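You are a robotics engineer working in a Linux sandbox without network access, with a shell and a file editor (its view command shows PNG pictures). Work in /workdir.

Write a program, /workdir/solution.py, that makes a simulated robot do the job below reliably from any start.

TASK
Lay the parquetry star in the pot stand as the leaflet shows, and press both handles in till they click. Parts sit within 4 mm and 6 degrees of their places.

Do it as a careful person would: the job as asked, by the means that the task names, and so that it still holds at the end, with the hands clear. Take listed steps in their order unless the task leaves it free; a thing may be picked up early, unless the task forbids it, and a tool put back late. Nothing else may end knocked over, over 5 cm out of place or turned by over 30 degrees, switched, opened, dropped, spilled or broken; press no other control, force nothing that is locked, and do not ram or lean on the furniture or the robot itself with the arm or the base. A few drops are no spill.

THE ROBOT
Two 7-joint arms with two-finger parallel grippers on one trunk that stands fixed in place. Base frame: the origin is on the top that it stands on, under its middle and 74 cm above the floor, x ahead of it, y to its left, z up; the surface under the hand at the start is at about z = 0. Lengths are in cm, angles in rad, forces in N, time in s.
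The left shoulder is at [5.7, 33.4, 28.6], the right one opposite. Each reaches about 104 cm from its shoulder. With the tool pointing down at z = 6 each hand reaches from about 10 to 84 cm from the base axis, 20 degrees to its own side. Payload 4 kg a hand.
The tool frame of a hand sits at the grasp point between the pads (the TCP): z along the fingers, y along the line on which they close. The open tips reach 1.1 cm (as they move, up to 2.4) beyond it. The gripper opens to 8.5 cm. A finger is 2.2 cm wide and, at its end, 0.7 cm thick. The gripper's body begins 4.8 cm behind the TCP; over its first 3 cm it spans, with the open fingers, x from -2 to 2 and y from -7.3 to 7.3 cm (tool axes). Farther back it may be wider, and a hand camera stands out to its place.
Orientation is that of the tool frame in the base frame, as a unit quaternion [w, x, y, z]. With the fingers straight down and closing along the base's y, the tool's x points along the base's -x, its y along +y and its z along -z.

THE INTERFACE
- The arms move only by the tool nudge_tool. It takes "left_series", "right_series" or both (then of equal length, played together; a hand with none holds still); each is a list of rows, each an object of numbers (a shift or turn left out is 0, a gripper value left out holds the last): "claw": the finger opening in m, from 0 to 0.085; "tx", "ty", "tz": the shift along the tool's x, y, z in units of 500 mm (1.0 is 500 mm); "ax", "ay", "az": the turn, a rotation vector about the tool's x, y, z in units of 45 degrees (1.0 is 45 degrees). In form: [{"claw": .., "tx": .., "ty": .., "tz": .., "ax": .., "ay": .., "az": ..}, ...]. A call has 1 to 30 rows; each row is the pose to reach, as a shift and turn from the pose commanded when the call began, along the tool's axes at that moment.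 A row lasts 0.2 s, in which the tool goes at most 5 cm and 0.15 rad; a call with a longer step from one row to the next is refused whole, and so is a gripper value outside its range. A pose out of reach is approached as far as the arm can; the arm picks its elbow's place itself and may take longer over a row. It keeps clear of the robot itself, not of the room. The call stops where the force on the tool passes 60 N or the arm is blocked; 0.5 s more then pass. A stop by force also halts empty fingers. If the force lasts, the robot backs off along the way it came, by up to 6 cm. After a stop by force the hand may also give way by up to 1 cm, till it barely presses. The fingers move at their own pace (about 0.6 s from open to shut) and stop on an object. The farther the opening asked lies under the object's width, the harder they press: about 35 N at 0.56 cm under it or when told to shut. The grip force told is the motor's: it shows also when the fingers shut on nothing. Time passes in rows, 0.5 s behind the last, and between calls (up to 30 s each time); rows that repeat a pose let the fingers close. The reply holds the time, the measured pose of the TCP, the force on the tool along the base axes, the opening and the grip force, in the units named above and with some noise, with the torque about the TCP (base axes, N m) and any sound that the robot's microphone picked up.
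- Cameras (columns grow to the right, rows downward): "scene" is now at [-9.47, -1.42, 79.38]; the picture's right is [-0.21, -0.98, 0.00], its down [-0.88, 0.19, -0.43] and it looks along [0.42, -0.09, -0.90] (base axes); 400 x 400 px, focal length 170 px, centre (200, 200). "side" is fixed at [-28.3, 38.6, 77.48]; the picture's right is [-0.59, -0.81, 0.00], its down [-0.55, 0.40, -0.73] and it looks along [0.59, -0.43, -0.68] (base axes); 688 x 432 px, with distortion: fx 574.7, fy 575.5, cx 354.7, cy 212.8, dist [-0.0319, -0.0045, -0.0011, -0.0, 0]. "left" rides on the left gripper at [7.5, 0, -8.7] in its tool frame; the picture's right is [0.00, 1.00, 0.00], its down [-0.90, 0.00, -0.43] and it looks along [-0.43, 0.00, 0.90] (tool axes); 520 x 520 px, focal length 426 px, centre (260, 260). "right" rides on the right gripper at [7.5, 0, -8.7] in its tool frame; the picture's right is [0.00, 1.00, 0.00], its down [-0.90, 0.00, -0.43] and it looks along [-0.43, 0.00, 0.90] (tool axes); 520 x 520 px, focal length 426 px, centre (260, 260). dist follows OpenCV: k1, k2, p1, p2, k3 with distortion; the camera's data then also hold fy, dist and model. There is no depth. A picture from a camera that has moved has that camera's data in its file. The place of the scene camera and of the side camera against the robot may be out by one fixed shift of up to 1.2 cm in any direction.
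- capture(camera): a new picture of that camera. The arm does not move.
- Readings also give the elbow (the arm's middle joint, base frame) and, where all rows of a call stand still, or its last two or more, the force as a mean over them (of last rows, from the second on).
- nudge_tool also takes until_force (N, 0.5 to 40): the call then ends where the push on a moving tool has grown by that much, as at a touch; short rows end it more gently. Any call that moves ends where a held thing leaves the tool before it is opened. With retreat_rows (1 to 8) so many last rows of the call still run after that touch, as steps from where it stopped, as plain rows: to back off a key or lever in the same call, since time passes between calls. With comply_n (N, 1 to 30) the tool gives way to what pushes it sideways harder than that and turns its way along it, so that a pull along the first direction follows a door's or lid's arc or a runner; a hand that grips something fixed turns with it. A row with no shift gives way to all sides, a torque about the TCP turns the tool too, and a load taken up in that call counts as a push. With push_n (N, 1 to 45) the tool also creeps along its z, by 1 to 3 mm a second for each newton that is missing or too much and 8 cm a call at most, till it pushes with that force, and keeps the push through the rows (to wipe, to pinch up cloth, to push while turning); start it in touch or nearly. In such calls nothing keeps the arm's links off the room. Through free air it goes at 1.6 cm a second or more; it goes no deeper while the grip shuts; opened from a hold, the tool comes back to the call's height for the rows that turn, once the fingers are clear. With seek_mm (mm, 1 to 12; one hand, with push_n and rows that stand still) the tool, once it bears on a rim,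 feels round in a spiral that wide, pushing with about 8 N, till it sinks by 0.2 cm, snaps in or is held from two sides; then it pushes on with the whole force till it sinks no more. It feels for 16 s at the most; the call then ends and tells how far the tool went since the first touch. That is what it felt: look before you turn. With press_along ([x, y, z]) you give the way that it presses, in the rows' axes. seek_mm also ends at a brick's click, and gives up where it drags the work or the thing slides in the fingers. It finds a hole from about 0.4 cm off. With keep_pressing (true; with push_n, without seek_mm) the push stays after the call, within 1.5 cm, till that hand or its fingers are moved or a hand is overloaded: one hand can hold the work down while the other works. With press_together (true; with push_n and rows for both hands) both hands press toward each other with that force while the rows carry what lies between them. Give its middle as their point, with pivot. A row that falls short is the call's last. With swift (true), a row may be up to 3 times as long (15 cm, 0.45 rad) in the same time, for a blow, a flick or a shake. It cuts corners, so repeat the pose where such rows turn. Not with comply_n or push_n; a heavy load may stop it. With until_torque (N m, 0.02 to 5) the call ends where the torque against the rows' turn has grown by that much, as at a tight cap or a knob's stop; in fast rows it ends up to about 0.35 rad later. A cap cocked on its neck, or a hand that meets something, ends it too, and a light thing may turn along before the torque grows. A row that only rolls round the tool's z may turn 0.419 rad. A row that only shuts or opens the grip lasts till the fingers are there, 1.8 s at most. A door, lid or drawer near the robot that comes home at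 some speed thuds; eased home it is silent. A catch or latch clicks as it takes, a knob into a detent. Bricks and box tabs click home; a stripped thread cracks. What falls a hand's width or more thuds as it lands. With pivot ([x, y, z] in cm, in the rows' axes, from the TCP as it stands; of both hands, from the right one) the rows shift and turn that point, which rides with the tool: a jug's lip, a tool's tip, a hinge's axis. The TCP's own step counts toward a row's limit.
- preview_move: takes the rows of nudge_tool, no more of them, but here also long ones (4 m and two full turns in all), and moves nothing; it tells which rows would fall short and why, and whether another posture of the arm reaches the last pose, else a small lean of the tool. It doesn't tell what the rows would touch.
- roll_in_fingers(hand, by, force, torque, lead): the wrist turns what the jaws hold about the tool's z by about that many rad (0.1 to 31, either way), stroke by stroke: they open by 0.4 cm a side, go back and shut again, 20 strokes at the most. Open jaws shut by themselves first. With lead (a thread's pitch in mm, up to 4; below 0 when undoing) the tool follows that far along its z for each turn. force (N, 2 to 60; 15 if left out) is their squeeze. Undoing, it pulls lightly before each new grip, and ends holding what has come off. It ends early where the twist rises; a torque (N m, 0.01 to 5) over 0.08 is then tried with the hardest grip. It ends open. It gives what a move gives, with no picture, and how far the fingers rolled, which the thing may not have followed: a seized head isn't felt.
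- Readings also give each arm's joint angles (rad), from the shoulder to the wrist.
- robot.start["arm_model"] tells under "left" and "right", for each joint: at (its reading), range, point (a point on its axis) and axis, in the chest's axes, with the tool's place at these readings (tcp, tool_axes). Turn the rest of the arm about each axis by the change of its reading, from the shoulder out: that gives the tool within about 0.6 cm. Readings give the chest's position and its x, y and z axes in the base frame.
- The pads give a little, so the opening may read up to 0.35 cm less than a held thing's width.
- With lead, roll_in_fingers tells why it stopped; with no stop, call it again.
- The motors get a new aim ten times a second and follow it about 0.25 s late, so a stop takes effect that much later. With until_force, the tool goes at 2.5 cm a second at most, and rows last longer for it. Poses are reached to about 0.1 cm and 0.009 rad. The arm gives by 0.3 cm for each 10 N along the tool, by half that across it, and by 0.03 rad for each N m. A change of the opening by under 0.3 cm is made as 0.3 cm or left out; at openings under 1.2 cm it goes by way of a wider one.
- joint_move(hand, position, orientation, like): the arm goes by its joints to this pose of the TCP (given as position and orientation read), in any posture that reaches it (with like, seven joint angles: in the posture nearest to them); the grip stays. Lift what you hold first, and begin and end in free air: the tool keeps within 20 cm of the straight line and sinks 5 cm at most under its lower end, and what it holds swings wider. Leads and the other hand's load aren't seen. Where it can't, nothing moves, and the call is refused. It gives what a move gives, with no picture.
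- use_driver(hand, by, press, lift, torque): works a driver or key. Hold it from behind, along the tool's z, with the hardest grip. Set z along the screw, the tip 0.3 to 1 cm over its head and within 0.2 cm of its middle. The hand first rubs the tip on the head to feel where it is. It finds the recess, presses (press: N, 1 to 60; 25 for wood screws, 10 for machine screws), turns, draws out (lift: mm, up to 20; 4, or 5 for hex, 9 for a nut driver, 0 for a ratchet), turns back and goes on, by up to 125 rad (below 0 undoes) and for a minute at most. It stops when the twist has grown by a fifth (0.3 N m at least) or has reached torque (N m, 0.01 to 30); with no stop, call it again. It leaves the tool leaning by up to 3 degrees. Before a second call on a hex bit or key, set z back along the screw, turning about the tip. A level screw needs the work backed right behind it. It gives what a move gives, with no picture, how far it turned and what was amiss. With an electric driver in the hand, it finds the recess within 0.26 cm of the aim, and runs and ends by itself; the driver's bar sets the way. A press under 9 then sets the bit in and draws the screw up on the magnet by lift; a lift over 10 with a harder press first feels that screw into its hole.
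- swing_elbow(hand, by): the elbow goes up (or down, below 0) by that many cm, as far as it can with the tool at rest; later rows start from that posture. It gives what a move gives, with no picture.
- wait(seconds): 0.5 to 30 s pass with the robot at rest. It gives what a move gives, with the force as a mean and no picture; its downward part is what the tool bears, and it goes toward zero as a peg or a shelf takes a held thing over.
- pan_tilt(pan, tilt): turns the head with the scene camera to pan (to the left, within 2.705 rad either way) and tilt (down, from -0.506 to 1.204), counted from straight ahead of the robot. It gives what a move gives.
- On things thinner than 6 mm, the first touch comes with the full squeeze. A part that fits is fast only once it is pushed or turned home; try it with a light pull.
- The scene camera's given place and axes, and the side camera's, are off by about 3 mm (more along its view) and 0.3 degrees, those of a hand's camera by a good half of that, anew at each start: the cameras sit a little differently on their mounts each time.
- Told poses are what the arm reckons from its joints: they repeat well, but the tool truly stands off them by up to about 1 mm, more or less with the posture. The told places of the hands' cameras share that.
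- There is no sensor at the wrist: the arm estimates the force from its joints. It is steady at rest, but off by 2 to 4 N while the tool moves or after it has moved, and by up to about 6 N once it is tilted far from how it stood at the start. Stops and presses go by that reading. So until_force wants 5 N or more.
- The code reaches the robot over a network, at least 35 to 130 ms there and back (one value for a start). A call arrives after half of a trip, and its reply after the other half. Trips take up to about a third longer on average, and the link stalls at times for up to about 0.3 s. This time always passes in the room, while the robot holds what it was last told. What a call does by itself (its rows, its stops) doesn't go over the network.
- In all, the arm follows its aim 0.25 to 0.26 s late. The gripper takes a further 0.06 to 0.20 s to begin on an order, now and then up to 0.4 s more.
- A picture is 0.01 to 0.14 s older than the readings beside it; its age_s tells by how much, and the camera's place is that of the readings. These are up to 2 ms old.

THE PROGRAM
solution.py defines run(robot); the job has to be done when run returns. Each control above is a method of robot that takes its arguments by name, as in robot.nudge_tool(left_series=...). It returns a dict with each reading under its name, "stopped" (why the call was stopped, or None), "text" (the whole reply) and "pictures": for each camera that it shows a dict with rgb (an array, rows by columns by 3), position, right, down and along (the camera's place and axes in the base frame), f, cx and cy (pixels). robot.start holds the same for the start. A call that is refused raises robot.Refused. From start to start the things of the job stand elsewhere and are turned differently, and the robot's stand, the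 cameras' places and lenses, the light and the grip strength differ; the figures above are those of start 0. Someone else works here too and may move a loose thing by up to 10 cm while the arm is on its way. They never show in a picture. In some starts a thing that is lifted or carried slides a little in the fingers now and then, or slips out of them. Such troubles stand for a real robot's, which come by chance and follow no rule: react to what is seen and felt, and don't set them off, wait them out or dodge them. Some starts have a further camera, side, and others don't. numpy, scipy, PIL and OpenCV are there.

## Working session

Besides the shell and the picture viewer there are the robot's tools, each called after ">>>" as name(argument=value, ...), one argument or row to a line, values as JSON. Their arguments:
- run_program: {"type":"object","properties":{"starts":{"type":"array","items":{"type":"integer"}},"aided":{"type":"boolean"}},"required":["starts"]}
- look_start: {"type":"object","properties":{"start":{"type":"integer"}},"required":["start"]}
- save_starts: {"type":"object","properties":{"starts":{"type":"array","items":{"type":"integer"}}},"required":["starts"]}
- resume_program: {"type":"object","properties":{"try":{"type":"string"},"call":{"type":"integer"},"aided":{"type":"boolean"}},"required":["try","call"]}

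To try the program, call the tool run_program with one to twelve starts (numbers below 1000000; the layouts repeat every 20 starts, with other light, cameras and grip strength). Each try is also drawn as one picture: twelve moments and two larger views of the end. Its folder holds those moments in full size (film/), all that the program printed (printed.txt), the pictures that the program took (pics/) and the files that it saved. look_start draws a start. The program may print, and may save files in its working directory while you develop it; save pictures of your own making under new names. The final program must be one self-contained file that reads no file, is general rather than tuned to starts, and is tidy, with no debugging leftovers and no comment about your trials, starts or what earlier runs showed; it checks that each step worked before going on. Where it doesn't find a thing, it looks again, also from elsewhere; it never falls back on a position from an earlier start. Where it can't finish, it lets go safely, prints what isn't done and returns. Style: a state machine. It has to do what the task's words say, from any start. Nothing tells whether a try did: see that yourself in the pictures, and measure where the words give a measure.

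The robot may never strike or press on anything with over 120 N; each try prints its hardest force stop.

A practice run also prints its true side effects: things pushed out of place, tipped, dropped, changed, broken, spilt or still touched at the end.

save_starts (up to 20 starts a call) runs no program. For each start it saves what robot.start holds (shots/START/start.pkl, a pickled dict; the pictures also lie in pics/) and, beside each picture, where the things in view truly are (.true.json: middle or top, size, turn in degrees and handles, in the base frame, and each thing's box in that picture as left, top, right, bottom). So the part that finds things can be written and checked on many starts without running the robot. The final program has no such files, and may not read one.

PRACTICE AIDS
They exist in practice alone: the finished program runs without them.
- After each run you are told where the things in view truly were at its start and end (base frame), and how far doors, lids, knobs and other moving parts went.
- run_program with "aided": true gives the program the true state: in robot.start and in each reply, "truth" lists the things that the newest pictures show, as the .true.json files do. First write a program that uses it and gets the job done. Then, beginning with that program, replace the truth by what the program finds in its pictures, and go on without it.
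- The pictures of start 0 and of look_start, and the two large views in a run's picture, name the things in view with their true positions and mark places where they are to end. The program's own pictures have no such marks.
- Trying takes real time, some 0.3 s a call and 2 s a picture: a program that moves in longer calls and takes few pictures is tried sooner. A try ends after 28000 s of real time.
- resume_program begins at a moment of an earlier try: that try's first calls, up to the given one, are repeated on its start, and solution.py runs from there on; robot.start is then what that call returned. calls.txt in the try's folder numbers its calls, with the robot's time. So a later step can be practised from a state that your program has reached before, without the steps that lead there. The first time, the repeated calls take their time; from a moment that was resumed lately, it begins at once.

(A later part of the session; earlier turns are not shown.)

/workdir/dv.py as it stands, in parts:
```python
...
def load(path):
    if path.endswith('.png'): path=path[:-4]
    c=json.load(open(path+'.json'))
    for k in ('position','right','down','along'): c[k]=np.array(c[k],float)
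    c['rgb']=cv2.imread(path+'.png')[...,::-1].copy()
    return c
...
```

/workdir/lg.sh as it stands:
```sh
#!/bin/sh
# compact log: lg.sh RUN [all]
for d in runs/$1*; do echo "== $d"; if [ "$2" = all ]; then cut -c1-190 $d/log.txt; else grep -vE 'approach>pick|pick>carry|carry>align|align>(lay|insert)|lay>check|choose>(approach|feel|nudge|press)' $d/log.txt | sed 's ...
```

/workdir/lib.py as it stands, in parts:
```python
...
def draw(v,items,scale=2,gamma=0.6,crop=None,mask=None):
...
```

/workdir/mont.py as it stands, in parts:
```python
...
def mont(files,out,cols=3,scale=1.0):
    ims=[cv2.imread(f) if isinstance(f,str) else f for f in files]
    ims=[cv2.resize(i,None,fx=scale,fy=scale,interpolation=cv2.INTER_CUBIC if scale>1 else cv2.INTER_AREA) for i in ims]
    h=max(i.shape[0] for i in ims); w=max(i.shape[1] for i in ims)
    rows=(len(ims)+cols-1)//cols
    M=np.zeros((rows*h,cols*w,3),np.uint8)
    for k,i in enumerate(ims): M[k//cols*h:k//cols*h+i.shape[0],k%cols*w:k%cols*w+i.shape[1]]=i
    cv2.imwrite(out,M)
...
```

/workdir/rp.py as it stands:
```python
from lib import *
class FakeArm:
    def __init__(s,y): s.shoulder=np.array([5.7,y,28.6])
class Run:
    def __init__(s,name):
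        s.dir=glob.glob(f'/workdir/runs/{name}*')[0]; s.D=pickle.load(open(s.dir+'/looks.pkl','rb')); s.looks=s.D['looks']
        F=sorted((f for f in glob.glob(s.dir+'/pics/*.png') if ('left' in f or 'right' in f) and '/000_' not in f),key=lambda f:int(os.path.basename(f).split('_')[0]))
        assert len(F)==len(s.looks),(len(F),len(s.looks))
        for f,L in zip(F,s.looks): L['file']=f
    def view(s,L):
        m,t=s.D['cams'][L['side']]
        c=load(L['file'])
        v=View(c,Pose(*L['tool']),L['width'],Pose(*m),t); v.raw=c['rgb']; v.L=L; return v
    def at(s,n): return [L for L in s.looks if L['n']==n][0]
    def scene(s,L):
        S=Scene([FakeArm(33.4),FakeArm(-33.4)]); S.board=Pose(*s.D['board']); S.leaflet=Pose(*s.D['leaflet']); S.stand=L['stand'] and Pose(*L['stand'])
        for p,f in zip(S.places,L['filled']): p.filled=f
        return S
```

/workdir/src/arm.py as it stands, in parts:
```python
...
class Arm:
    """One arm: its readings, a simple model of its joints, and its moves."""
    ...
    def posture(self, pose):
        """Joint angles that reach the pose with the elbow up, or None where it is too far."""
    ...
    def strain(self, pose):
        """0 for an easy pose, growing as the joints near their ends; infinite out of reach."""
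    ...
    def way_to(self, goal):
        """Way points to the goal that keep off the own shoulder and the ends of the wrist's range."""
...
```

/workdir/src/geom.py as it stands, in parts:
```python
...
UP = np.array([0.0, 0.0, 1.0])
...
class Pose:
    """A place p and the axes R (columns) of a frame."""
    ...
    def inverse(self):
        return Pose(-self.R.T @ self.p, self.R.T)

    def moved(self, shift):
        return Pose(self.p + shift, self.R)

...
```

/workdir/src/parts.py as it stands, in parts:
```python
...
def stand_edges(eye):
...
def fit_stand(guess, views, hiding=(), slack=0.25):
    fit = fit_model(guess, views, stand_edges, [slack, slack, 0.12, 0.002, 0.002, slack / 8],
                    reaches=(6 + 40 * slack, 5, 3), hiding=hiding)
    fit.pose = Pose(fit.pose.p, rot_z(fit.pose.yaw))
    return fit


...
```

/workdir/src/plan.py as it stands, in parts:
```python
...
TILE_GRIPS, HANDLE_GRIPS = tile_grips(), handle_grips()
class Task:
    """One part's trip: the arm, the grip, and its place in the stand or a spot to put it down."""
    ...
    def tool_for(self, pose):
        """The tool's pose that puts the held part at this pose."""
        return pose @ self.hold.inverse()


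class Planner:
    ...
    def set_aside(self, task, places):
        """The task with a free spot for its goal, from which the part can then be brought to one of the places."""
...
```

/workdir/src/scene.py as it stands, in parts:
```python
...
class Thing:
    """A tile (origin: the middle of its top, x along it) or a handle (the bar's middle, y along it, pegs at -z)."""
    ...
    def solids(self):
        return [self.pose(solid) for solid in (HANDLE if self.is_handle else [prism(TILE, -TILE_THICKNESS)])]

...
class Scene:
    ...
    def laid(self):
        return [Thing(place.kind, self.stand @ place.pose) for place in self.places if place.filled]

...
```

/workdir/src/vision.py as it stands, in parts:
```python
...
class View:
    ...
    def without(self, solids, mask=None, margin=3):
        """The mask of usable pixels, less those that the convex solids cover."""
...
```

```bash
cd /workdir; ./lg.sh 013 | grep -v 'check>choose'
```

```text
== runs/013_start0
   0    44s survey>choose cream:3 black:3 red:6 handle:2 
  75   108s feel>choose err [ 0.04  0.01 -0.04] yaw 0.1 tilt 0.0/0 high -0.01 F [-0.3  1.5  5.1]
 114   148s feel>choose err [ 0.12  0.11 -0.06] yaw 1.1 tilt 0.0/0 high -0.03 F [-0.7  0.8  5.4]
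 158   204s feel>choose err [-0.07 -0.16 -0.1 ] yaw 0.0 tilt 0.0/0 high -0.02 F [0.2 1.5 3.6]
 189   239s feel>choose err [-0.07 -0.02 -0.06] yaw -1.0 tilt 0.0/0 high -0.03 F [-0.3  1.7  4.4]
 231   283s feel>choose err [-0.09 -0.03 -0.11] yaw 1.0 tilt 0.0/0 high -0.03 F [0.8 1.5 3.6]
 253   309s carry>lost  
    [255] nudge_tool stopped=stopped in row 8 (right hand): the held thing left the tool; the commanded pose is now the measured one heard=None F=[-0.2, 0.2, 0.1] [0.8, 1
 255   310s lost>search  
 256   316s search>inspect  
 262   330s inspect>choose DDDDD.........[] m 0.94 off [-0.1   0.1  -0.18] yaw 0.7
 305   369s feel>choose err [ 0.22  0.01 -0.07] yaw 3.2 tilt 0.0/0 high -0.05 F [-0.2  1.4  8.7]
 345   410s feel>choose err [-0.03  0.01 -0.08] yaw 0.1 tilt 0.0/0 high -0.00 F [0.8 1.3 6.3]
 363   427s carry>lost  
    [365] nudge_tool stopped=stopped in row 8 (right hand): the held thing left the tool; the commanded pose is now the measured one heard=None F=[-0.4, 0.1, 0.1] [1.3, 3
 365   428s lost>search  
 366   434s search>inspect  
 372   450s inspect>choose DDDDDD.D......[] m 0.94 off [ 0.03  0.01 -0.26] yaw 0.7
 416   490s feel>choose err [-0.05 -0.11 -0.04] yaw 1.1 tilt 0.0/0 high -0.02 F [-0.5 -0.1  8.8]
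 461   546s feel>choose err [-0.08 -0.06 -0.12] yaw -0.0 tilt 0.0/0 high -0.02 F [0.  0.6 4.9]
 494   584s feel>choose err [-0.24 -0.02 -0.06] yaw 0.1 tilt 0.0/0 high -0.03 F [-1.5  1.5  5.1]
 535   630s feel>choose err [-0.09  0.   -0.14] yaw 0.1 tilt 0.0/0 high -0.02 F [0.6 1.5 5.5]
 540   630s choose>survey  
 540   666s survey>choose cream:0 black:0 red:1 handle:2 
 610   723s nudge>check  
 622   742s feel>choose err [ 0.13 -0.06 -0.05] yaw 0.2 tilt 0.0/0 high -0.01 F [-0.4  2.4  7.7]
 629   742s choose>inspect  
 629   756s inspect>choose DDDDDDDDDDDD..[] m 0.95 off [-0.04  0.1   0.01] yaw -0.2
 657   779s align>regain_stand err [-0.   -0.02  0.  ] yaw 0.5 tilt 0.4/1 hold [0.01 0.   0.04] [ 0.27  0.02 -0.33] stand [32.04 -5.01  2.6 ] 0.1 hold match 0.95 0.95
 658   789s regain_stand>carry  
 667   793s align>regain_stand err [0.06 0.03 0.04] yaw -0.1 tilt 0.4/0 hold [0.08 0.   0.03] [ 0.21  0.05 -0.31] stand [32.04 -5.01  2.58] 0.1 hold match 0.93 0.93
 668   801s regain_stand>put_aside  
 674   808s put_aside>choose  hold match 0.97 0.97
 696   835s align>regain_stand err [-0.13  0.06 -0.01] yaw 0.1 tilt 1.0/0 hold [ 0.05 -0.08  0.01] [ 0.37 -0.73  0.5 ] stand [32.04 -5.01  2.58] 0.1 hold match 0.95 0.95
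 697   851s regain_stand>carry  
 709   863s align>regain_stand err [-0.07  0.04  0.15] yaw -0.2 tilt 0.6/2 hold [-0.31 -0.07  0.09] [ 0.17 -1.31  0.36] stand [31.91 -5.14  2.55] -0.0 hold match 0.80 0.7
 710   879s regain_stand>put_aside  
 718   889s put_aside>choose  hold match 0.93 0.94
 739   908s align>regain_stand err [-0.08 -0.15 -0.03] yaw 0.5 tilt 0.3/0 hold [-0.07  0.    0.08] [ 0.2  -0.53 -0.05] stand [31.91 -5.14  2.55] -0.0 hold match 0.93 0.88
 740   917s regain_stand>carry  
 750   922s align>regain_stand err [-0.08 -0.16 -0.04] yaw -0.0 tilt 0.4/0 hold [-0.04  0.05  0.12] [-0.06 -0.42 -0.14] stand [31.9  -5.04  2.55] -0.0 hold match 0.89 0.9
 751   934s regain_stand>put_aside  
 759   944s put_aside>choose  hold match 0.96 0.96
 782   964s align>regain_stand err [-0.05 -0.12  0.02] yaw 0.4 tilt 0.0/0 hold [-0.02  0.01  0.07] [-0.01 -0.28 -0.12] stand [31.9  -5.04  2.55] -0.0 hold match 0.91 0.91
 783   974s regain_stand>carry  
 793   979s align>regain_stand err [-0.05 -0.14  0.08] yaw 0.4 tilt 0.3/0 hold [-0.04  0.02  0.08] [ 0.01 -0.14 -0.11] stand [31.9  -5.03  2.53] 0.0 hold match 0.93 0.91
 794   991s regain_stand>put_aside  
 802  1001s put_aside>choose  hold match 0.96 0.94
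 827  1023s align>regain_stand err [-0.01 -0.14 -0.06] yaw 0.1 tilt 0.3/0 hold [-0.02  0.    0.09] [ 0.12 -0.32  0.1 ] stand [31.9  -5.03  2.53] 0.0 hold match 0.91 0.91
 828  1033s regain_stand>carry  
 838  1038s align>regain_stand err [-0.09 -0.16 -0.02] yaw 0.2 tilt 0.2/0 hold [0.  0.  0.1] [ 0.12 -0.36  0.16] stand [31.89 -5.01  2.53] 0.0 hold match 0.90 0.90
 839  1050s regain_stand>put_aside  
 847  1060s put_aside>choose  hold match 0.96 0.94
 854  1063s approach>refuse err [0.1  0.05 0.13] yaw 0.2 tilt 90.1/91 
    [856] preview 'left hand would fall short: row 4, 5 (row 4: the arm would meet the other arm; short by 0.6 cm and 0.0 rad; no clear posture reaches the last pose from
    [858] preview 'left hand would fall short: row 4, 5 (row 4: the arm would meet the other arm; short by 0.6 cm and 0.0 rad; no clear posture reaches the last pose from
    [859] preview 'left hand would fall short: row 4, 5 (row 4: the arm would meet the other arm; short by 1.6 cm and 0.0 rad; no clear posture reaches the last pose from
 859  1063s refuse>choose  
 859  1065s approach>refuse err [0.1  0.05 0.13] yaw 0.2 tilt 90.1/91 
    [861] preview 'left hand would fall short: row 3, 4, 5 (row 3: the arm would meet the other arm; short by 0.7 cm and 0.017 rad; no clear posture reaches the last pose
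    [863] preview 'left hand would fall short: row 3, 4, 5 (row 3: the arm would meet the other arm; short by 0.7 cm and 0.017 rad; no clear posture reaches the last pose
    [864] preview 'left hand would fall short: row 3, 4, 5 (row 3: the arm would meet the other arm; short by 0.7 cm and 0.017 rad; no clear posture reaches the last pose
 864  1065s refuse>choose  
 882  1084s carry>put_aside  
    [884] preview "left hand would fall short: row 10, 11, 12, 13, 14, 15, 16, 17, 18, 19, 20, 21, 22, 23, 24, 25, 26, 27, 28, 29 (row 10: the arm would meet the robot's 
    [886] preview "left hand would fall short: row 10, 11, 12, 13, 14, 15, 16, 17, 18, 19, 20, 21, 22, 23, 24, 25, 26, 27, 28, 29 (row 10: the arm would meet the robot's 
    [887] preview "left hand would fall short: row 9, 10, 11, 12, 13, 14, 15, 16, 17, 18, 19, 20, 21, 22, 23, 24, 25, 26, 27, 28, 29 (row 9: the arm would meet the robot'
 887  1090s put_aside>choose  
    [888] preview 'left hand would fall short: row 9, 10, 11, 12 (row 9: joint 7 at its end (1 is at the shoulder); short by 0.2 cm and 0.192 rad; another posture of the 
    [890] preview 'left hand would fall short: row 9, 10, 11, 12 (row 9: joint 7 at its end (1 is at the shoulder); short by 0.2 cm and 0.192 rad; another posture of the 
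    [891] preview 'left hand would fall short: row 9, 10, 11, 12 (row 9: joint 6, 7 at its end (1 is at the shoulder); short by 0.1 cm and 0.262 rad; another posture of t
    [892] nudge_tool stopped=stopped in row 2 (left hand): the force on the tool changed by as much as was asked; the commanded pose now lies on the row's line, as far al
 894  1092s approach>refuse err [-0.22 -0.15 -0.08] yaw -81.0 tilt 95.1/88 
    [896] preview 'left hand would fall short: row 16, 17, 18, 19, 20 (row 16: joint 6, 7 at its end (1 is at the shoulder); short by 0.6 cm and 0.07 rad; another posture
    [898] preview 'left hand would fall short: row 16, 17, 18, 19, 20 (row 16: joint 6, 7 at its end (1 is at the shoulder); short by 0.6 cm and 0.07 rad; another posture
    [899] preview 'left hand would fall short: row 16, 17, 18, 19, 20 (row 16: joint 6, 7 at its end (1 is at the shoulder); short by 0.8 cm and 0.105 rad; another postur
 899  1092s refuse>choose  
 899  1102s approach>choose err [-0.13 -0.07 -0.26] yaw -80.5 tilt 88.1/88 
 917  1134s pick>put_aside  
 924  1141s put_aside>choose  hold match 0.96 0.96
 930  1168s approach>choose err [-0.06  0.05 -0.05] yaw 0.2 tilt 91.1/91 
 958  1188s carry>put_aside  
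    [960] preview "left hand would fall short: row 8, 9, 10, 11, 12, 13, 14, 15, 16 (row 8: the arm would meet the robot's body; short by 1.1 cm and 0.227 rad; another po
    [962] preview "left hand would fall short: row 8, 9, 10, 11, 12, 13, 14, 15, 16 (row 8: the arm would meet the robot's body; short by 1.1 cm and 0.227 rad; another po
    [963] preview "left hand would fall short: row 8, 9, 10, 11, 12, 13, 14, 15, 16 (row 8: the arm would meet the robot's body; short by 0.7 cm and 0.14 rad; another pos
 963  1196s put_aside>choose  hold match 0.94 0.92
 986  1218s align>regain_stand err [-0.1  -0.09  0.06] yaw 0.5 tilt 0.7/1 hold [0.09 0.03 0.  ] [ 0.12  0.21 -0.37] stand [31.89 -5.01  2.53] 0.0 hold match 0.92 0.90
 987  1227s regain_stand>carry  
 997  1232s align>regain_stand err [-0.05 -0.14 -0.02] yaw -0.0 tilt 0.4/0 hold [ 0.1   0.05 -0.02] [-0.02 -0.02 -0.55] stand [31.9  -5.02  2.53] -0.0 hold match 0.91 0.9
 998  1244s regain_stand>carry  
1009  1249s align>regain_stand err [-0.09 -0.12  0.04] yaw 0.4 tilt 0.5/0 hold [0.1  0.02 0.01] [ 0.13  0.29 -0.41] stand [31.92 -5.02  2.55] 0.0 hold match 0.92 0.92
1010  1260s regain_stand>put_aside  
1018  1269s put_aside>choose  hold match 0.89 0.89
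1040  1287s carry>lost  
    [1043] nudge_tool stopped=stopped in row 6 (left hand): the held thing left the tool; the commanded pose is now the measured one heard=None F=[0.2, 0.2, 1.8] [1.0, 2.
1043  1288s lost>search  
1044  1298s search>inspect  
    [1050] preview 'left hand would fall short: row 5, 6, 7, 8 (row 5: joint 6, 7 at its end (1 is at the shoulder); short by 0.1 cm and 0.087 rad; another posture of the
    [1052] preview 'left hand would fall short: row 5, 6, 7, 8 (row 5: joint 6, 7 at its end (1 is at the shoulder); short by 0.1 cm and 0.087 rad; another posture of the
    [1053] preview 'left hand would fall short: row 5, 6, 7, 8 (row 5: joint 6, 7 at its end (1 is at the shoulder); short by 0.1 cm and 0.209 rad; another posture of the
1057  1317s inspect>choose DDDDDDDDDDDD..[] m 0.90 off [-0.07  0.06 -0.02] yaw 0.1
1078  1334s pick>put_aside  
1083  1341s put_aside>choose  hold match 0.92 0.92
1098  1360s pick>search  
    [1107] nudge_tool stopped=stopped in row 3 (left hand): the held thing left the tool; the commanded pose is now the measured one heard=None F=[0.8, 1.5, 1.1] [1.2, 3.
1109  1369s search>choose  
1117  1374s approach>refuse err [-0.06 -0.11 -0.09] yaw -0.4 tilt 89.1/91 
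    [1119] preview 'left hand would fall short: row 7, 8 (row 7: the arm would meet the other arm; short by 1.0 cm and 0.122 rad; no clear posture reaches the last pose f
    [1121] preview 'left hand would fall short: row 7, 8 (row 7: the arm would meet the other arm; short by 1.0 cm and 0.122 rad; no clear posture reaches the last pose f
    [1122] preview 'left hand would fall short: row 7, 8 (row 7: the arm would meet the other arm; short by 1.4 cm and 0.262 rad; no clear posture reaches the last pose f
1122  1374s refuse>choose  
1122  1376s approach>refuse err [-0.06 -0.11 -0.09] yaw -0.4 tilt 89.1/91 
    [1124] preview 'left hand would fall short: row 6, 7, 8 (row 6: the arm would meet the other arm; short by 0.7 cm and 0.087 rad; no clear posture reaches the last pos
    [1126] preview 'left hand would fall short: row 6, 7, 8 (row 6: the arm would meet the other arm; short by 0.7 cm and 0.087 rad; no clear posture reaches the last pos
    [1127] preview 'left hand would fall short: row 6, 7, 8 (row 6: the arm would meet the other arm; short by 0.9 cm and 0.192 rad; no clear posture reaches the last pos
1127  1376s refuse>choose  
1135  1391s pick>put_aside  
1140  1397s put_aside>choose  hold match 0.92 0.96
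1147  1402s approach>refuse err [-1.63 -2.12  1.26] yaw 2.2 tilt 0.0/0 
    [1149] preview 'left hand would fall short: row 1 (row 1: joint 5, 6 at its end (1 is at the shoulder); short by 2.1 cm and 0.0 rad; another posture of the arm reache
    [1151] preview 'left hand would fall short: row 1 (row 1: joint 5, 6 at its end (1 is at the shoulder); short by 2.1 cm and 0.0 rad; another posture of the arm reache
    [1152] preview 'left hand would fall short: row 1, 2, 3 (row 1: joint 6 at its end (1 is at the shoulder); short by 10.5 cm and 0.0 rad; another posture of the arm re
    [1154] preview 'right hand would fall short: row 10, 11, 12, 13, 14, 15, 16, 17, 18, 19, 20, 21, 22, 23 (row 10: the arm would meet the other arm; short by 0.5 cm and
    [1156] preview 'right hand would fall short: row 10, 11, 12, 13, 14, 15, 16, 17, 18, 19, 20, 21, 22, 23 (row 10: the arm would meet the other arm; short by 0.5 cm and
    [1157] preview 'right hand would fall short: row 10, 11, 12, 13, 14, 15, 16, 17, 18, 19, 20, 21, 22, 23 (row 10: the arm would meet the other arm; short by 0.5 cm and
1157  1402s refuse>choose  
1157  1412s approach>search err [-1.63 -2.12  1.26] yaw 2.2 tilt 0.0/0 
1164  1429s search>inspect  
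    [1166] preview 'left hand would fall short: row 5, 6 (row 5: joint 6, 7 at its end (1 is at the shoulder); short by 1.0 cm and 0.0 rad; another posture of the arm rea
    [1168] preview 'left hand would fall short: row 5, 6 (row 5: joint 6, 7 at its end (1 is at the shoulder); short by 1.0 cm and 0.0 rad; another posture of the arm rea
    [1169] preview 'left hand would fall short: row 5, 6 (row 5: joint 6, 7 at its end (1 is at the shoulder); short by 1.0 cm and 0.0 rad; another posture of the arm rea
    [1171] preview 'left hand would fall short: row 2, 3, 4, 5, 6 (row 2: joint 6, 7 at its end (1 is at the shoulder); short by 2.4 cm and 0.157 rad; another posture of 
    [1173] preview 'left hand would fall short: row 2, 3, 4, 5, 6 (row 2: joint 6, 7 at its end (1 is at the shoulder); short by 2.4 cm and 0.157 rad; another posture of 
    [1174] preview 'left hand would fall short: row 2, 3, 4, 5, 6 (row 2: joint 6, 7 at its end (1 is at the shoulder); short by 0.1 cm and 0.175 rad; another posture of 
    [1180] preview 'left hand would fall short: row 5, 6, 7, 8, 9, 10, 11 (row 5: joint 6, 7 at its end (1 is at the shoulder); short by 0.2 cm and 0.262 rad; another pos
    [1182] preview 'left hand would fall short: row 5, 6, 7, 8, 9, 10, 11 (row 5: joint 6, 7 at its end (1 is at the shoulder); short by 0.2 cm and 0.262 rad; another pos
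    [1183] preview 'left hand would fall short: row 4, 5, 6, 7, 8, 9, 10, 11 (row 4: joint 6, 7 at its end (1 is at the shoulder); short by 0.1 cm and 0.122 rad; another 
1187  1447s inspect>choose DDDDDDDDDDDD..[] m 0.95 off [-0.1   0.1   0.04] yaw -0.5
1211  1482s pick>put_aside  
1218  1487s put_aside>choose  hold match 0.84 0.86
1244  1520s align>regain_stand err [-0.1  -0.13  0.01] yaw 0.4 tilt 0.9/1 hold [0.12 0.03 0.03] [ 0.02 -0.51 -0.37] stand [31.91 -5.03  2.51] 0.0 hold match 0.91 0.92
1245  1530s regain_stand>carry  
1255  1534s align>regain_stand err [-0.03 -0.14  0.06] yaw 0.1 tilt 0.2/0 hold [0.12 0.01 0.03] [ 0.17 -0.51 -0.24] stand [31.9  -5.02  2.52] 0.0 hold match 0.90 0.90
1256  1546s regain_stand>put_aside  
1264  1554s put_aside>choose  hold match 0.89 0.89
1290  1577s align>regain_stand err [-0.01 -0.19 -0.04] yaw 0.3 tilt 0.2/0 hold [ 0.14 -0.01 -0.  ] [ 0.23 -0.   -0.1 ] stand [31.9  -5.02  2.52] 0.0 hold match 0.91 0.91
< truncated lines 149-674 >
... as much as was asked; the commanded pose now lies on the row's line, as far 
1234  1673s align>regain_stand err [0.1  0.03 0.  ] yaw -0.3 tilt 0.7/1 hold [0.13 0.01 0.  ] [-0.24 -0.59 -0.28] stand [32.12  0.01  2.53] 0.1 hold match 0.92 0.91
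1235  1683s regain_stand>carry  
1244  1687s align>regain_stand err [0.08 0.   0.05] yaw 0.0 tilt 0.2/0 hold [0.1  0.01 0.03] [-0.15 -0.58 -0.23] stand [32.08  0.    2.55] 0.2 hold match 0.93 0.93
1245  1696s regain_stand>put_aside  
1251  1709s put_aside>choose  
    [1252] preview 'right hand would fall short: row 13, 14, 15 (row 13: joint 6, 7 at its end (1 is at the shoulder); short by 1.3 cm and 0.14 rad; another posture of th
    [1254] preview 'right hand would fall short: row 13, 14, 15 (row 13: joint 6, 7 at its end (1 is at the shoulder); short by 1.3 cm and 0.14 rad; another posture of th
    [1255] preview 'right hand would fall short: row 13, 14, 15 (row 13: joint 6, 7 at its end (1 is at the shoulder); short by 1.2 cm and 0.192 rad; another posture of t
    [1256] nudge_tool stopped=stopped in row 6 (right hand): the force on the tool changed by as much as was asked; the commanded pose now lies on the row's line, as far 
1276  1731s align>regain_stand err [ 0.05 -0.05  0.06] yaw -0.1 tilt 0.3/1 hold [0.   0.02 0.04] [-0.5  -0.25  0.05] stand [32.08  0.    2.55] 0.2 hold match 0.96 0.93
1277  1741s regain_stand>carry  
1286  1745s align>regain_stand err [ 0.07 -0.05  0.04] yaw 0.1 tilt 0.3/1 hold [0.07 0.02 0.04] [-0.53 -0.35  0.03] stand [32.11  0.01  2.54] 0.1 hold match 0.96 0.93
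1287  1754s regain_stand>put_aside  
1293  1767s put_aside>choose  
    [1294] preview 'right hand would fall short: row 13, 14, 15 (row 13: joint 6, 7 at its end (1 is at the shoulder); short by 1.2 cm and 0.14 rad; another posture of th
    [1296] preview 'right hand would fall short: row 13, 14, 15 (row 13: joint 6, 7 at its end (1 is at the shoulder); short by 1.2 cm and 0.14 rad; another posture of th
    [1297] preview 'right hand would fall short: row 13, 14, 15 (row 13: joint 6, 7 at its end (1 is at the shoulder); short by 1.1 cm and 0.175 rad; another posture of t
    [1298] nudge_tool stopped=stopped in row 6 (right hand): the force on the tool changed by as much as was asked; the commanded pose now lies on the row's line, as far 
1315  1786s align>regain_stand err [0.06 0.03 0.06] yaw 0.5 tilt 0.7/1 hold [0.02 0.02 0.06] [-0.47 -0.78  0.03] stand [32.11  0.01  2.54] 0.1 hold match 0.94 0.93
1316  1796s regain_stand>carry  
1325  1801s align>regain_stand err [ 0.07  0.   -0.02] yaw -0.0 tilt 0.3/0 hold [0.03 0.03 0.06] [-0.48 -0.72  0.06] stand [32.1  -0.    2.55] 0.2 hold match 0.98 0.97
1326  1809s regain_stand>put_aside  
1332  1822s put_aside>choose  
    [1333] preview 'right hand would fall short: row 13, 14, 15 (row 13: joint 6, 7 at its end (1 is at the shoulder); short by 1.2 cm and 0.14 rad; another posture of th
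    [1335] preview 'right hand would fall short: row 13, 14, 15 (row 13: joint 6, 7 at its end (1 is at the shoulder); short by 1.2 cm and 0.14 rad; another posture of th
    [1336] preview 'right hand would fall short: row 13, 14, 15 (row 13: joint 6, 7 at its end (1 is at the shoulder); short by 1.1 cm and 0.175 rad; another posture of t
    [1337] nudge_tool stopped=stopped in row 6 (right hand): the force on the tool changed by as much as was asked; the commanded pose now lies on the row's line, as far 
1354  1842s align>regain_stand err [ 0.01  0.01 -0.04] yaw -0.1 tilt 0.5/1 hold [0.05 0.03 0.06] [-0.38 -0.48  0.05] stand [32.1  -0.    2.55] 0.2 hold match 0.97 0.97
1355  1852s regain_stand>carry  
1364  1857s align>regain_stand err [0.06 0.03 0.04] yaw 0.6 tilt 0.2/0 hold [ 0.05 -0.    0.07] [-0.26 -0.42  0.04] stand [32.12 -0.01  2.52] 0.1 hold match 0.94 0.92
1365  1865s regain_stand>put_aside  
1371  1878s put_aside>choose  
    [1372] preview 'right hand would fall short: row 13, 14, 15 (row 13: joint 6, 7 at its end (1 is at the shoulder); short by 1.2 cm and 0.14 rad; another posture of th
    [1374] preview 'right hand would fall short: row 13, 14, 15 (row 13: joint 6, 7 at its end (1 is at the shoulder); short by 1.2 cm and 0.14 rad; another posture of th
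    [1375] preview 'right hand would fall short: row 13, 14, 15 (row 13: joint 6, 7 at its end (1 is at the shoulder); short by 1.1 cm and 0.175 rad; another posture of t
    [1376] nudge_tool stopped=stopped in row 6 (right hand): the force on the tool changed by as much as was asked; the commanded pose now lies on the row's line, as far 
1393  1898s align>regain_stand err [ 0.09 -0.    0.  ] yaw 0.3 tilt 0.3/0 hold [0.05 0.01 0.08] [-0.34 -0.   -0.04] stand [32.12 -0.01  2.52] 0.1 hold match 0.95 0.95
1394  1907s regain_stand>carry  
1403  1912s align>regain_stand err [0.06 0.05 0.04] yaw 0.3 tilt 0.1/0 hold [0.04 0.03 0.08] [-0.48 -0.06 -0.01] stand [32.13 -0.01  2.52] 0.2 hold match 0.97 0.97
1404  1921s regain_stand>put_aside  
1410  1934s put_aside>choose  
    [1411] preview 'right hand would fall short: row 13, 14, 15 (row 13: joint 6, 7 at its end (1 is at the shoulder); short by 1.2 cm and 0.14 rad; another posture of th
    [1413] preview 'right hand would fall short: row 13, 14, 15 (row 13: joint 6, 7 at its end (1 is at the shoulder); short by 1.2 cm and 0.14 rad; another posture of th
    [1414] preview 'right hand would fall short: row 13, 14, 15 (row 13: joint 6, 7 at its end (1 is at the shoulder); short by 1.1 cm and 0.192 rad; another posture of t
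    [1415] nudge_tool stopped=stopped in row 6 (right hand): the force on the tool changed by as much as was asked; the commanded pose now lies on the row's line, as far 
1432  1953s align>regain_stand err [0.02 0.02 0.04] yaw 0.4 tilt 0.3/0 hold [-0.01  0.    0.09] [-0.6  -0.24  0.34] stand [32.13 -0.01  2.52] 0.2 hold match 0.95 0.91
1433  1963s regain_stand>carry  
1442  1967s align>regain_stand err [ 0.12 -0.04 -0.03] yaw 0.2 tilt 0.1/0 hold [-0.04  0.02  0.11] [-0.67 -0.27  0.46] stand [32.09  0.01  2.55] 0.2 hold match 0.95 0.93
1443  1976s regain_stand>put_aside  
1449  1989s put_aside>choose  
    [1450] preview 'right hand would fall short: row 13, 14, 15 (row 13: joint 6, 7 at its end (1 is at the shoulder); short by 1.2 cm and 0.14 rad; another posture of th
    [1452] preview 'right hand would fall short: row 13, 14, 15 (row 13: joint 6, 7 at its end (1 is at the shoulder); short by 1.2 cm and 0.14 rad; another posture of th
    [1453] preview 'right hand would fall short: row 13, 14, 15 (row 13: joint 6, 7 at its end (1 is at the shoulder); short by 1.1 cm and 0.175 rad; another posture of t
    [1454] nudge_tool stopped=stopped in row 6 (right hand): the force on the tool changed by as much as was asked; the commanded pose now lies on the row's line, as far 
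1471  2009s align>regain_stand err [0.06 0.01 0.02] yaw 0.2 tilt 0.6/0 hold [0.02 0.01 0.1 ] [-0.21 -0.33 -0.12] stand [32.09  0.01  2.55] 0.2 hold match 0.97 0.93
1472  2019s regain_stand>carry  
1481  2023s align>regain_stand err [0.01 0.01 0.02] yaw 0.2 tilt 0.3/0 hold [0.05 0.   0.13] [-0.05 -0.14  0.01] stand [32.11  0.02  2.58] 0.1 hold match 0.98 0.98
1482  2032s regain_stand>put_aside  
1488  2045s put_aside>choose  
    [1489] preview 'right hand would fall short: row 13, 14, 15 (row 13: joint 6, 7 at its end (1 is at the shoulder); short by 1.3 cm and 0.14 rad; another posture of th
    [1491] preview 'right hand would fall short: row 13, 14, 15 (row 13: joint 6, 7 at its end (1 is at the shoulder); short by 1.3 cm and 0.14 rad; another posture of th
    [1492] preview 'right hand would fall short: row 13, 14, 15 (row 13: joint 6, 7 at its end (1 is at the shoulder); short by 1.2 cm and 0.192 rad; another posture of t
    [1493] nudge_tool stopped=stopped in row 6 (right hand): the force on the tool changed by as much as was asked; the commanded pose now lies on the row's line, as far 
1513  2067s align>regain_stand err [ 0.07  0.02 -0.03] yaw 0.4 tilt 0.4/0 hold [ 0.06 -0.    0.03] [-0.11 -0.53 -0.03] stand [32.11  0.02  2.58] 0.1 hold match 0.95 0.95
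1514  2077s regain_stand>carry  
1523  2082s align>regain_stand err [0.03 0.01 0.06] yaw 0.4 tilt 0.2/0 hold [ 0.09 -0.01  0.02] [-0.06 -0.34 -0.05] stand [32.12  0.    2.53] 0.2 hold match 0.95 0.95
1524  2090s regain_stand>put_aside  
1530  2104s put_aside>choose  
    [1531] preview 'right hand would fall short: row 13, 14, 15 (row 13: joint 6, 7 at its end (1 is at the shoulder); short by 1.2 cm and 0.14 rad; another posture of th
    [1533] preview 'right hand would fall short: row 13, 14, 15 (row 13: joint 6, 7 at its end (1 is at the shoulder); short by 1.2 cm and 0.14 rad; another posture of th
    [1534] preview 'right hand would fall short: row 13, 14, 15 (row 13: joint 6, 7 at its end (1 is at the shoulder); short by 1.1 cm and 0.192 rad; another posture of t
    [1535] nudge_tool stopped=stopped in row 6 (right hand): the force on the tool changed by as much as was asked; the commanded pose now lies on the row's line, as far 
1554  2124s align>regain_stand err [ 0.06 -0.03 -0.05] yaw -0.2 tilt 0.3/0 hold [ 0.08 -0.01  0.1 ] [-0.33 -0.33  0.07] stand [32.12  0.    2.53] 0.2 hold match 0.95 0.92
1555  2134s regain_stand>carry  
1564  2138s align>regain_stand err [0.1  0.   0.04] yaw 0.3 tilt 0.2/0 hold [0.1  0.01 0.1 ] [-0.34 -0.29  0.04] stand [32.14  0.    2.52] 0.1 hold match 0.97 0.88
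1565  2147s regain_stand>put_aside  
1571  2160s put_aside>choose  
    [1572] preview 'right hand would fall short: row 13, 14, 15 (row 13: joint 6, 7 at its end (1 is at the shoulder); short by 1.2 cm and 0.14 rad; another posture of th
    [1574] preview 'right hand would fall short: row 13, 14, 15 (row 13: joint 6, 7 at its end (1 is at the shoulder); short by 1.2 cm and 0.14 rad; another posture of th
    [1575] preview 'right hand would fall short: row 13, 14, 15 (row 13: joint 6, 7 at its end (1 is at the shoulder); short by 1.1 cm and 0.175 rad; another posture of t
    [1576] nudge_tool stopped=stopped in row 6 (right hand): the force on the tool changed by as much as was asked; the commanded pose now lies on the row's line, as far 
1593  2180s align>regain_stand err [ 0.   -0.03  0.  ] yaw 0.5 tilt 0.2/0 hold [ 0.07 -0.02  0.05] [-0.32 -0.32  0.12] stand [32.14  0.    2.52] 0.1 hold match 0.95 0.93
1594  2189s regain_stand>carry  
1603  2194s align>regain_stand err [0.08 0.06 0.  ] yaw -0.3 tilt 0.2/0 hold [0.08 0.05 0.09] [-0.52 -0.29 -0.06] stand [32.11 -0.01  2.53] 0.2 hold match 0.95 0.96
1604  2202s regain_stand>put_aside  
1610  2216s put_aside>choose  
    [1611] preview 'right hand would fall short: row 13, 14, 15 (row 13: joint 6, 7 at its end (1 is at the shoulder); short by 1.3 cm and 0.14 rad; another posture of th
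    [1613] preview 'right hand would fall short: row 13, 14, 15 (row 13: joint 6, 7 at its end (1 is at the shoulder); short by 1.3 cm and 0.14 rad; another posture of th
    [1614] preview 'right hand would fall short: row 13, 14, 15 (row 13: joint 6, 7 at its end (1 is at the shoulder); short by 1.2 cm and 0.192 rad; another posture of t
    [1615] nudge_tool stopped=stopped in row 6 (right hand): the force on the tool changed by as much as was asked; the commanded pose now lies on the row's line, as far 
1633  2236s align>regain_stand err [0.07 0.05 0.04] yaw 0.2 tilt 0.2/0 hold [ 0.07 -0.01  0.05] [-0.1  -0.4   0.03] stand [32.11 -0.01  2.53] 0.2 hold match 0.96 0.94
1634  2246s regain_stand>carry  
1643  2250s align>regain_stand err [0.01 0.   0.06] yaw 0.3 tilt 0.2/0 hold [0.09 0.01 0.06] [-0.2  -0.38 -0.03] stand [32.1   0.02  2.55] 0.2 hold match 0.92 0.88
1644  2259s regain_stand>put_aside  
1650  2272s put_aside>choose  
    [1651] preview 'right hand would fall short: row 13, 14, 15 (row 13: joint 6, 7 at its end (1 is at the shoulder); short by 1.2 cm and 0.14 rad; another posture of th
    [1653] preview 'right hand would fall short: row 13, 14, 15 (row 13: joint 6, 7 at its end (1 is at the shoulder); short by 1.2 cm and 0.14 rad; another posture of th
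    [1654] preview 'right hand would fall short: row 13, 14, 15 (row 13: joint 6, 7 at its end (1 is at the shoulder); short by 1.1 cm and 0.192 rad; another posture of t
    [1655] nudge_tool stopped=stopped in row 6 (right hand): the force on the tool changed by as much as was asked; the commanded pose now lies on the row's line, as far 
1672  2291s align>regain_stand err [0.06 0.   0.06] yaw -0.3 tilt 0.2/1 hold [ 0.03 -0.01  0.04] [-0.45 -0.31  0.48] stand [32.1   0.02  2.55] 0.2 hold match 0.97 0.90
1673  2301s regain_stand>carry  
1682  2305s align>regain_stand err [ 0.1  -0.02  0.05] yaw 0.3 tilt 0.2/0 hold [0.02 0.   0.02] [-0.54 -0.56  0.42] stand [32.11 -0.01  2.53] 0.2 hold match 0.97 0.95
1683  2314s regain_stand>put_aside  
1689  2327s put_aside>choose  
    [1690] preview 'right hand would fall short: row 13, 14, 15 (row 13: joint 6, 7 at its end (1 is at the shoulder); short by 1.2 cm and 0.122 rad; another posture of t
    [1692] preview 'right hand would fall short: row 13, 14, 15 (row 13: joint 6, 7 at its end (1 is at the shoulder); short by 1.2 cm and 0.122 rad; another posture of t
    [1693] preview 'right hand would fall short: row 13, 14, 15 (row 13: joint 6, 7 at its end (1 is at the shoulder); short by 1.0 cm and 0.175 rad; another posture of t
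    [1694] nudge_tool stopped=stopped in row 6 (right hand): the force on the tool changed by as much as was asked; the commanded pose now lies on the row's line, as far 
1713  2347s align>regain_stand err [ 0.01 -0.02 -0.01] yaw -0.1 tilt 0.4/0 hold [0.05 0.02 0.08] [-0.44 -0.23  0.23] stand [32.11 -0.01  2.53] 0.2 hold match 0.97 0.96
1714  2357s regain_stand>carry  
1723  2362s align>regain_stand err [0.1  0.06 0.03] yaw 0.5 tilt 0.1/0 hold [0.07 0.   0.08] [-0.49 -0.09  0.27] stand [32.11  0.02  2.52] 0.2 hold match 0.97 0.95
1724  2370s regain_stand>put_aside  
1730  2383s put_aside>choose  
    [1731] preview 'right hand would fall short: row 13, 14, 15 (row 13: joint 6, 7 at its end (1 is at the shoulder); short by 1.2 cm and 0.14 rad; another posture of th
    [1733] preview 'right hand would fall short: row 13, 14, 15 (row 13: joint 6, 7 at its end (1 is at the shoulder); short by 1.2 cm and 0.14 rad; another posture of th
    [1734] preview 'right hand would fall short: row 13, 14, 15 (row 13: joint 6, 7 at its end (1 is at the shoulder); short by 1.1 cm and 0.175 rad; another posture of t
    [1735] nudge_tool stopped=stopped in row 6 (right hand): the force on the tool changed by as much as was asked; the commanded pose now lies on the row's line, as far 
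1752  2402s align>regain_stand err [ 0.08  0.05 -0.03] yaw -0.1 tilt 0.3/0 hold [0.03 0.02 0.01] [-0.42 -0.74 -0.19] stand [32.11  0.02  2.52] 0.2 hold match 0.97 0.94
    [1754] nudge_tool stopped=stopped in row 1 (right hand): the force on the tool changed by as much as was asked; the commanded pose now lies on the row's line, as far 
```

```bash
cd /workdir && cat > lg.sh <<'E'
#!/bin/sh
# lg.sh RUN [from-call] [lines]: the unusual lines of a log
for d in runs/$1*; do echo "== $d"; awk -v f=${2:-0} '/^ *[0-9]+ +[0-9]+s/{n=$1} n>=f' $d/log.txt | grep -vE 'approach>pick|pick>carry|carry>align|align>(lay|insert)|lay>check|choose>(approach|feel|nudge|press|inspect)|check>choose|feel>choose' | sed -E 's/ cpu .*//; s/hand would fall short: row [0-9, ]*//; s/\(1 is at the shoulder\)//; s/; the commanded pose.*//; s/stopped=stopped in //; s/the force on the tool changed by as much as was asked/touch/' | cut -c1-150 | head -${3:-25}; done
E
cat > u1.py <<'E'
from rp import *
ims=[]
for r in ('013_start16','013_start0','013_start17'):
  R=Run(r)
  for L in [L for L in R.looks if L['state']=='align' and L['kind']=='handle'][:1]:
    v=R.view(L); S=R.scene(L); H=Thing('handle',v.tool@Pose(*L['hold']))
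    hide=H.solids()+[s for t in S.laid() for s in t.solids()]
    f=fit_stand(S.stand,[v],hide); print(f.match,f.shown,f.pose.p,f.spread)
    ims.append(draw(v,[(f.pose(stand_edges(f.pose.inverse()(v.camera.p))),(0,255,0))],scale=1,mask=v.without(hide)))
mont(ims,'v/a.png',3)
E
python u1.py
```

```text
0.8431695821889273 0.05597964376590331 [31.98 -0.09  2.54] [0.06 0.02 0.05 0.   0.   0.01]
0.981687898473819 0.05612244897959184 [32.02 -4.96  2.61] [0.05 0.02 0.05 0.   0.   0.01]
0.9320171635300982 0.04871794871794872 [32.1  -0.14  2.6 ] [0.06 0.02 0.05 0.   0.   0.01]
```

View /workdir/v/a.png

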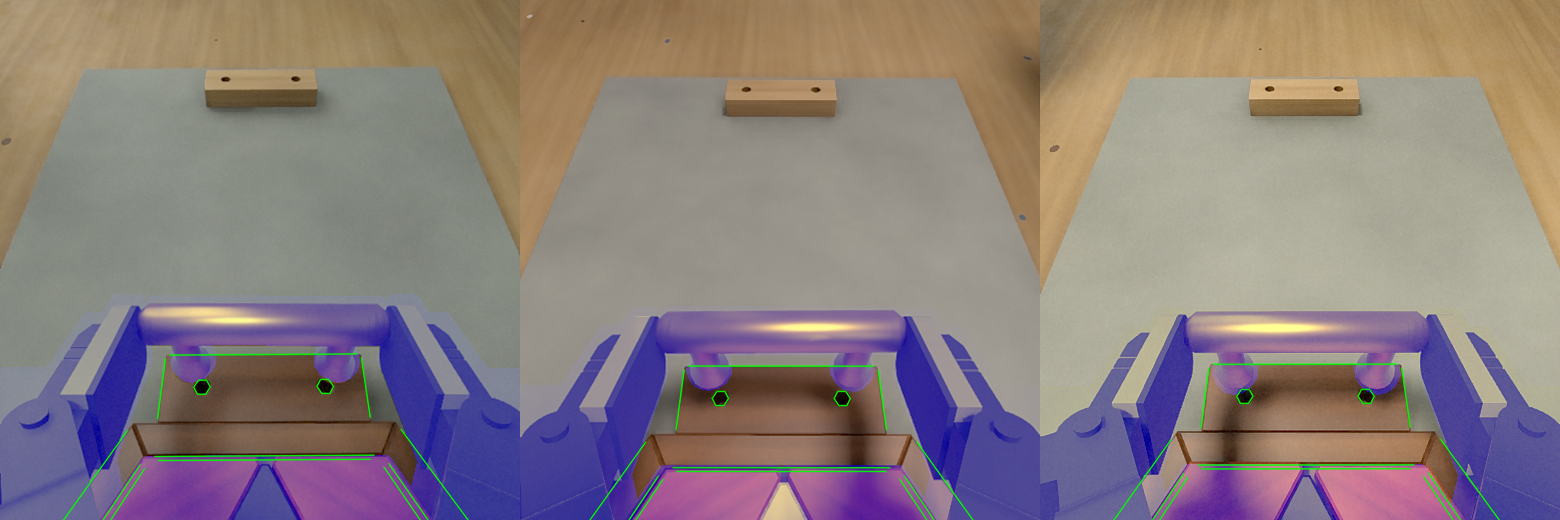

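```bash
cd /workdir && for s in 16 0 17; do echo == $s; grep -A1 -E "choose>approach handle|refuse  |>refuse|carry>put" runs/013_start$s/log.txt | grep -E "choose>approach handle|preview" | sed -E 's/ cpu .*//; s/hand would fall short: row [0-9, ]*//; s/\(1 is at the shoulder\)//; s/; short by.*//; s/^ *[0-9]+ +[0-9]+s choose>approach//' | cut -c1-120 | head -13; done; python - <<'E'
import pickle,numpy as np
s=pickle.load(open('/workdir/shots/16/start.pkl','rb'))
m=s['arm_model']['right']; print(np.round(np.array(m['point'])+s['chest position'],1).tolist(), m['tcp'])
E
```

```text
== 16
    [340] preview 'right (row 9: the arm would meet the other arm
 handle [41.64 30.99  1.5 ] right w7.0/8.3 cost 0.5 -> 13 q3 0.59 
 handle [ 37.77 -45.83   0.5 ] right w7.0/8.3 cost 0.5 -> 13 q3 0.84 
 handle [31.61 -0.11  4.73] right w7.0/8.3 cost 4.8 -> 13 q3 0.48 
 handle [31.6  -0.17  3.78] right w7.0/8.3 cost 5.1 -> 13 q3 0.51 
 handle [31.46 -0.12  3.75] right w7.0/8.3 cost 9.9 -> 13 q3 0.45 
 handle [31.45 -0.19  3.81] right w7.0/8.3 cost 10.5 -> 13 q3 0.90 
 handle [31.54 -0.19  3.76] right w7.0/8.3 cost 13.8 -> 13 q3 0.46 
 handle [31.54 -0.14  3.79] right w7.0/8.3 cost 18.3 -> 13 q3 0.47 
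 handle [31.54 -0.17  3.73] right w7.0/8.3 cost 22.8 -> 13 q3 0.45 
 handle [31.53 -0.19  3.74] right w7.0/8.3 cost 27.3 -> 13 q3 0.46 
 handle [31.52 -0.21  3.77] right w7.0/8.3 cost 31.8 -> 13 q3 0.46 
 handle [31.52 -0.16  3.78] right w7.0/8.3 cost 36.3 -> 13 q3 0.47 
== 0
 handle [ 30.78 -48.54   0.51] right w7.0/8.3 cost 1.3 -> 12 q3 0.58 
 handle [ 32.07 -23.15   1.73] left w7.0/8.3 cost 6.2 -> 13 q3 0.73 
 handle [ 32.   -23.16   1.69] left w7.0/8.3 cost 9.2 -> 12 q3 0.13 
 handle [ 32.04 -23.16   1.54] left w7.0/8.3 cost 13.7 -> 12 q3 1.28 
 handle [ 32.04 -23.11   1.59] left w7.0/8.3 cost 18.2 -> 12 q3 1.27 
 handle [ 32.   -23.16   1.63] left w7.0/8.3 cost 22.7 -> 12 q3 1.29 
    [856] preview 'left (row 4: the arm would meet the other arm
 handle [ 32.   -23.16   1.63] left w7.0/8.3 cost 23.9 -> 12 q3 0.57 
    [861] preview 'left (row 3: the arm would meet the other arm
 handle [ 32.   -23.16   1.63] left w7.0/8.3 cost 25.7 -> 13 q3 0.57 
    [884] preview "left (row 10: the arm would meet the robot's body
 handle [30.54 30.85  0.97] left w1.2/2.2 cost 1.9 -> [26.   18.87  1.55] q3 0.76 
    [896] preview 'left (row 16: joint 6, 7 at its end 
== 17
 handle [31.94 31.11  5.21] right w7.0/8.3 cost 0.3 -> 13 q3 0.77 
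 handle [31.65 -0.08  3.77] right w7.0/8.3 cost 4.8 -> 13 q3 0.46 
 handle [31.63  0.18  3.73] right w7.0/8.3 cost 9.3 -> 13 q3 0.46 
 handle [31.46  0.05  3.78] right w7.0/8.3 cost 13.8 -> 13 q3 0.45 
 handle [31.48  0.13  3.76] right w7.0/8.3 cost 18.3 -> 13 q3 0.45 
 handle [31.58  0.09  3.76] right w7.0/8.3 cost 22.8 -> 13 q3 0.46 
 handle [31.58  0.09  3.78] right w7.0/8.3 cost 27.3 -> 13 q3 0.46 
 handle [31.55  0.12  3.8 ] right w7.0/8.3 cost 31.8 -> 13 q3 0.45 
 handle [31.52  0.14  3.78] right w7.0/8.3 cost 36.3 -> 13 q3 0.45 
 handle [31.61  0.12  3.88] right w7.0/8.3 cost 36.9 -> 13 q3 0.98 
 handle [31.57  0.02  3.73] right w7.0/8.3 cost 41.7 -> 13 q3 0.46 
 handle [31.49  0.12  3.77] right w7.0/8.3 cost 46.2 -> 13 q3 0.46 
 handle [31.59  0.06  3.79] right w7.0/8.3 cost 50.7 -> 13 q3 0.46 
[[6.0, -33.0, 15.7], [6.4, -33.4, 28.6], [11.5, -29.4, 48.6], [15.8, -24.4, 68.6], [30.1, -9.4, 67.0], [37.6, -1.9, 66.2], [37.6, -1.9, 49.4]] [37.59, -1.94, 6.67]
```

View /workdir/start0/pics/000_side.png

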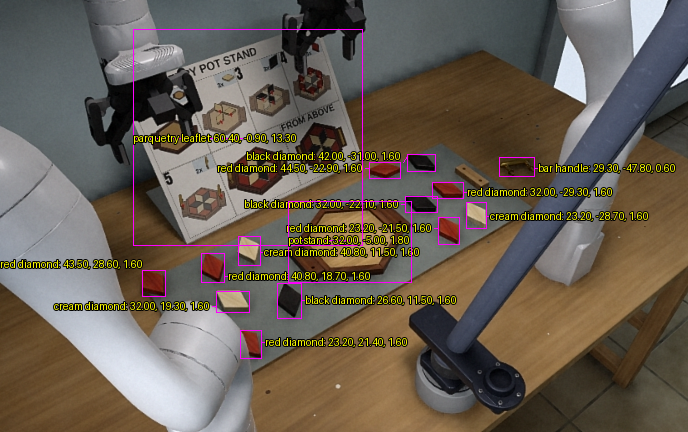

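```bash
cd /workdir && cat >> rp.py <<'E'
class FakeRobot:
    def __init__(s,n=16): s.start=pickle.load(open(f'/workdir/shots/{n}/start.pkl','rb')); s.start.setdefault('stopped',None)
def arms(n=16):
    r=FakeRobot(n); return [Arm(r,h) for h in ('left','right')]
E
cat > u2.py <<'E'
from rp import *
R=Run('013_start17'); L=[L for L in R.looks if L['state']=='align' and L['kind']=='handle'][-1]
A=arms(17); S=R.scene(L); P=Planner(S,A); arm=A[1]; print(arm.upper,arm.fore,arm.hand)
tool=Pose(*L['tool']); g=min(HANDLE_GRIPS,key=lambda g:np.linalg.norm(g.tool.inverse().R-L['hold'][1]))
th=Thing('handle',tool@Pose(*L['hold'])); t=Task(0,arm,th,g); a=P.set_aside(t,[])
goal=a.tool_for(a.goal.moved(2.5*UP)); print(goal.p,goal.R[:,2])
arm.aim=tool.moved(3*UP); arm.joints=arm.posture(arm.aim)
for p in arm.way_to(goal)[::2]: print(p.p,p.R[:,2],arm.posture(p),arm.strain(p))
E
python u2.py
```

```text
42.0803778500146 31.442371093796346 30.950016155084636
[32.24 17.96  5.51] [-0.48 -0.   -0.87]
[32.06  8.48 11.37] [-0.    0.88 -0.48] [ 0.5   0.81  0.    2.35  1.07 -1.08  0.01] 0.011017975829039158
[32.11 11.19  9.7 ] [-0.13  0.69 -0.71] [ 0.65  0.69  0.    2.09 -1.63  0.69  1.97] 0.21607561709504164
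[32.16 13.9   8.02] [-0.28  0.44 -0.86] [ 0.76  0.75  0.    1.72 -0.85  0.74  0.58] 0.0
[32.21 16.6   6.35] [-0.42  0.15 -0.9 ] [ 0.85  0.96  0.    1.25 -0.47  1.16 -0.39] 0.0
```

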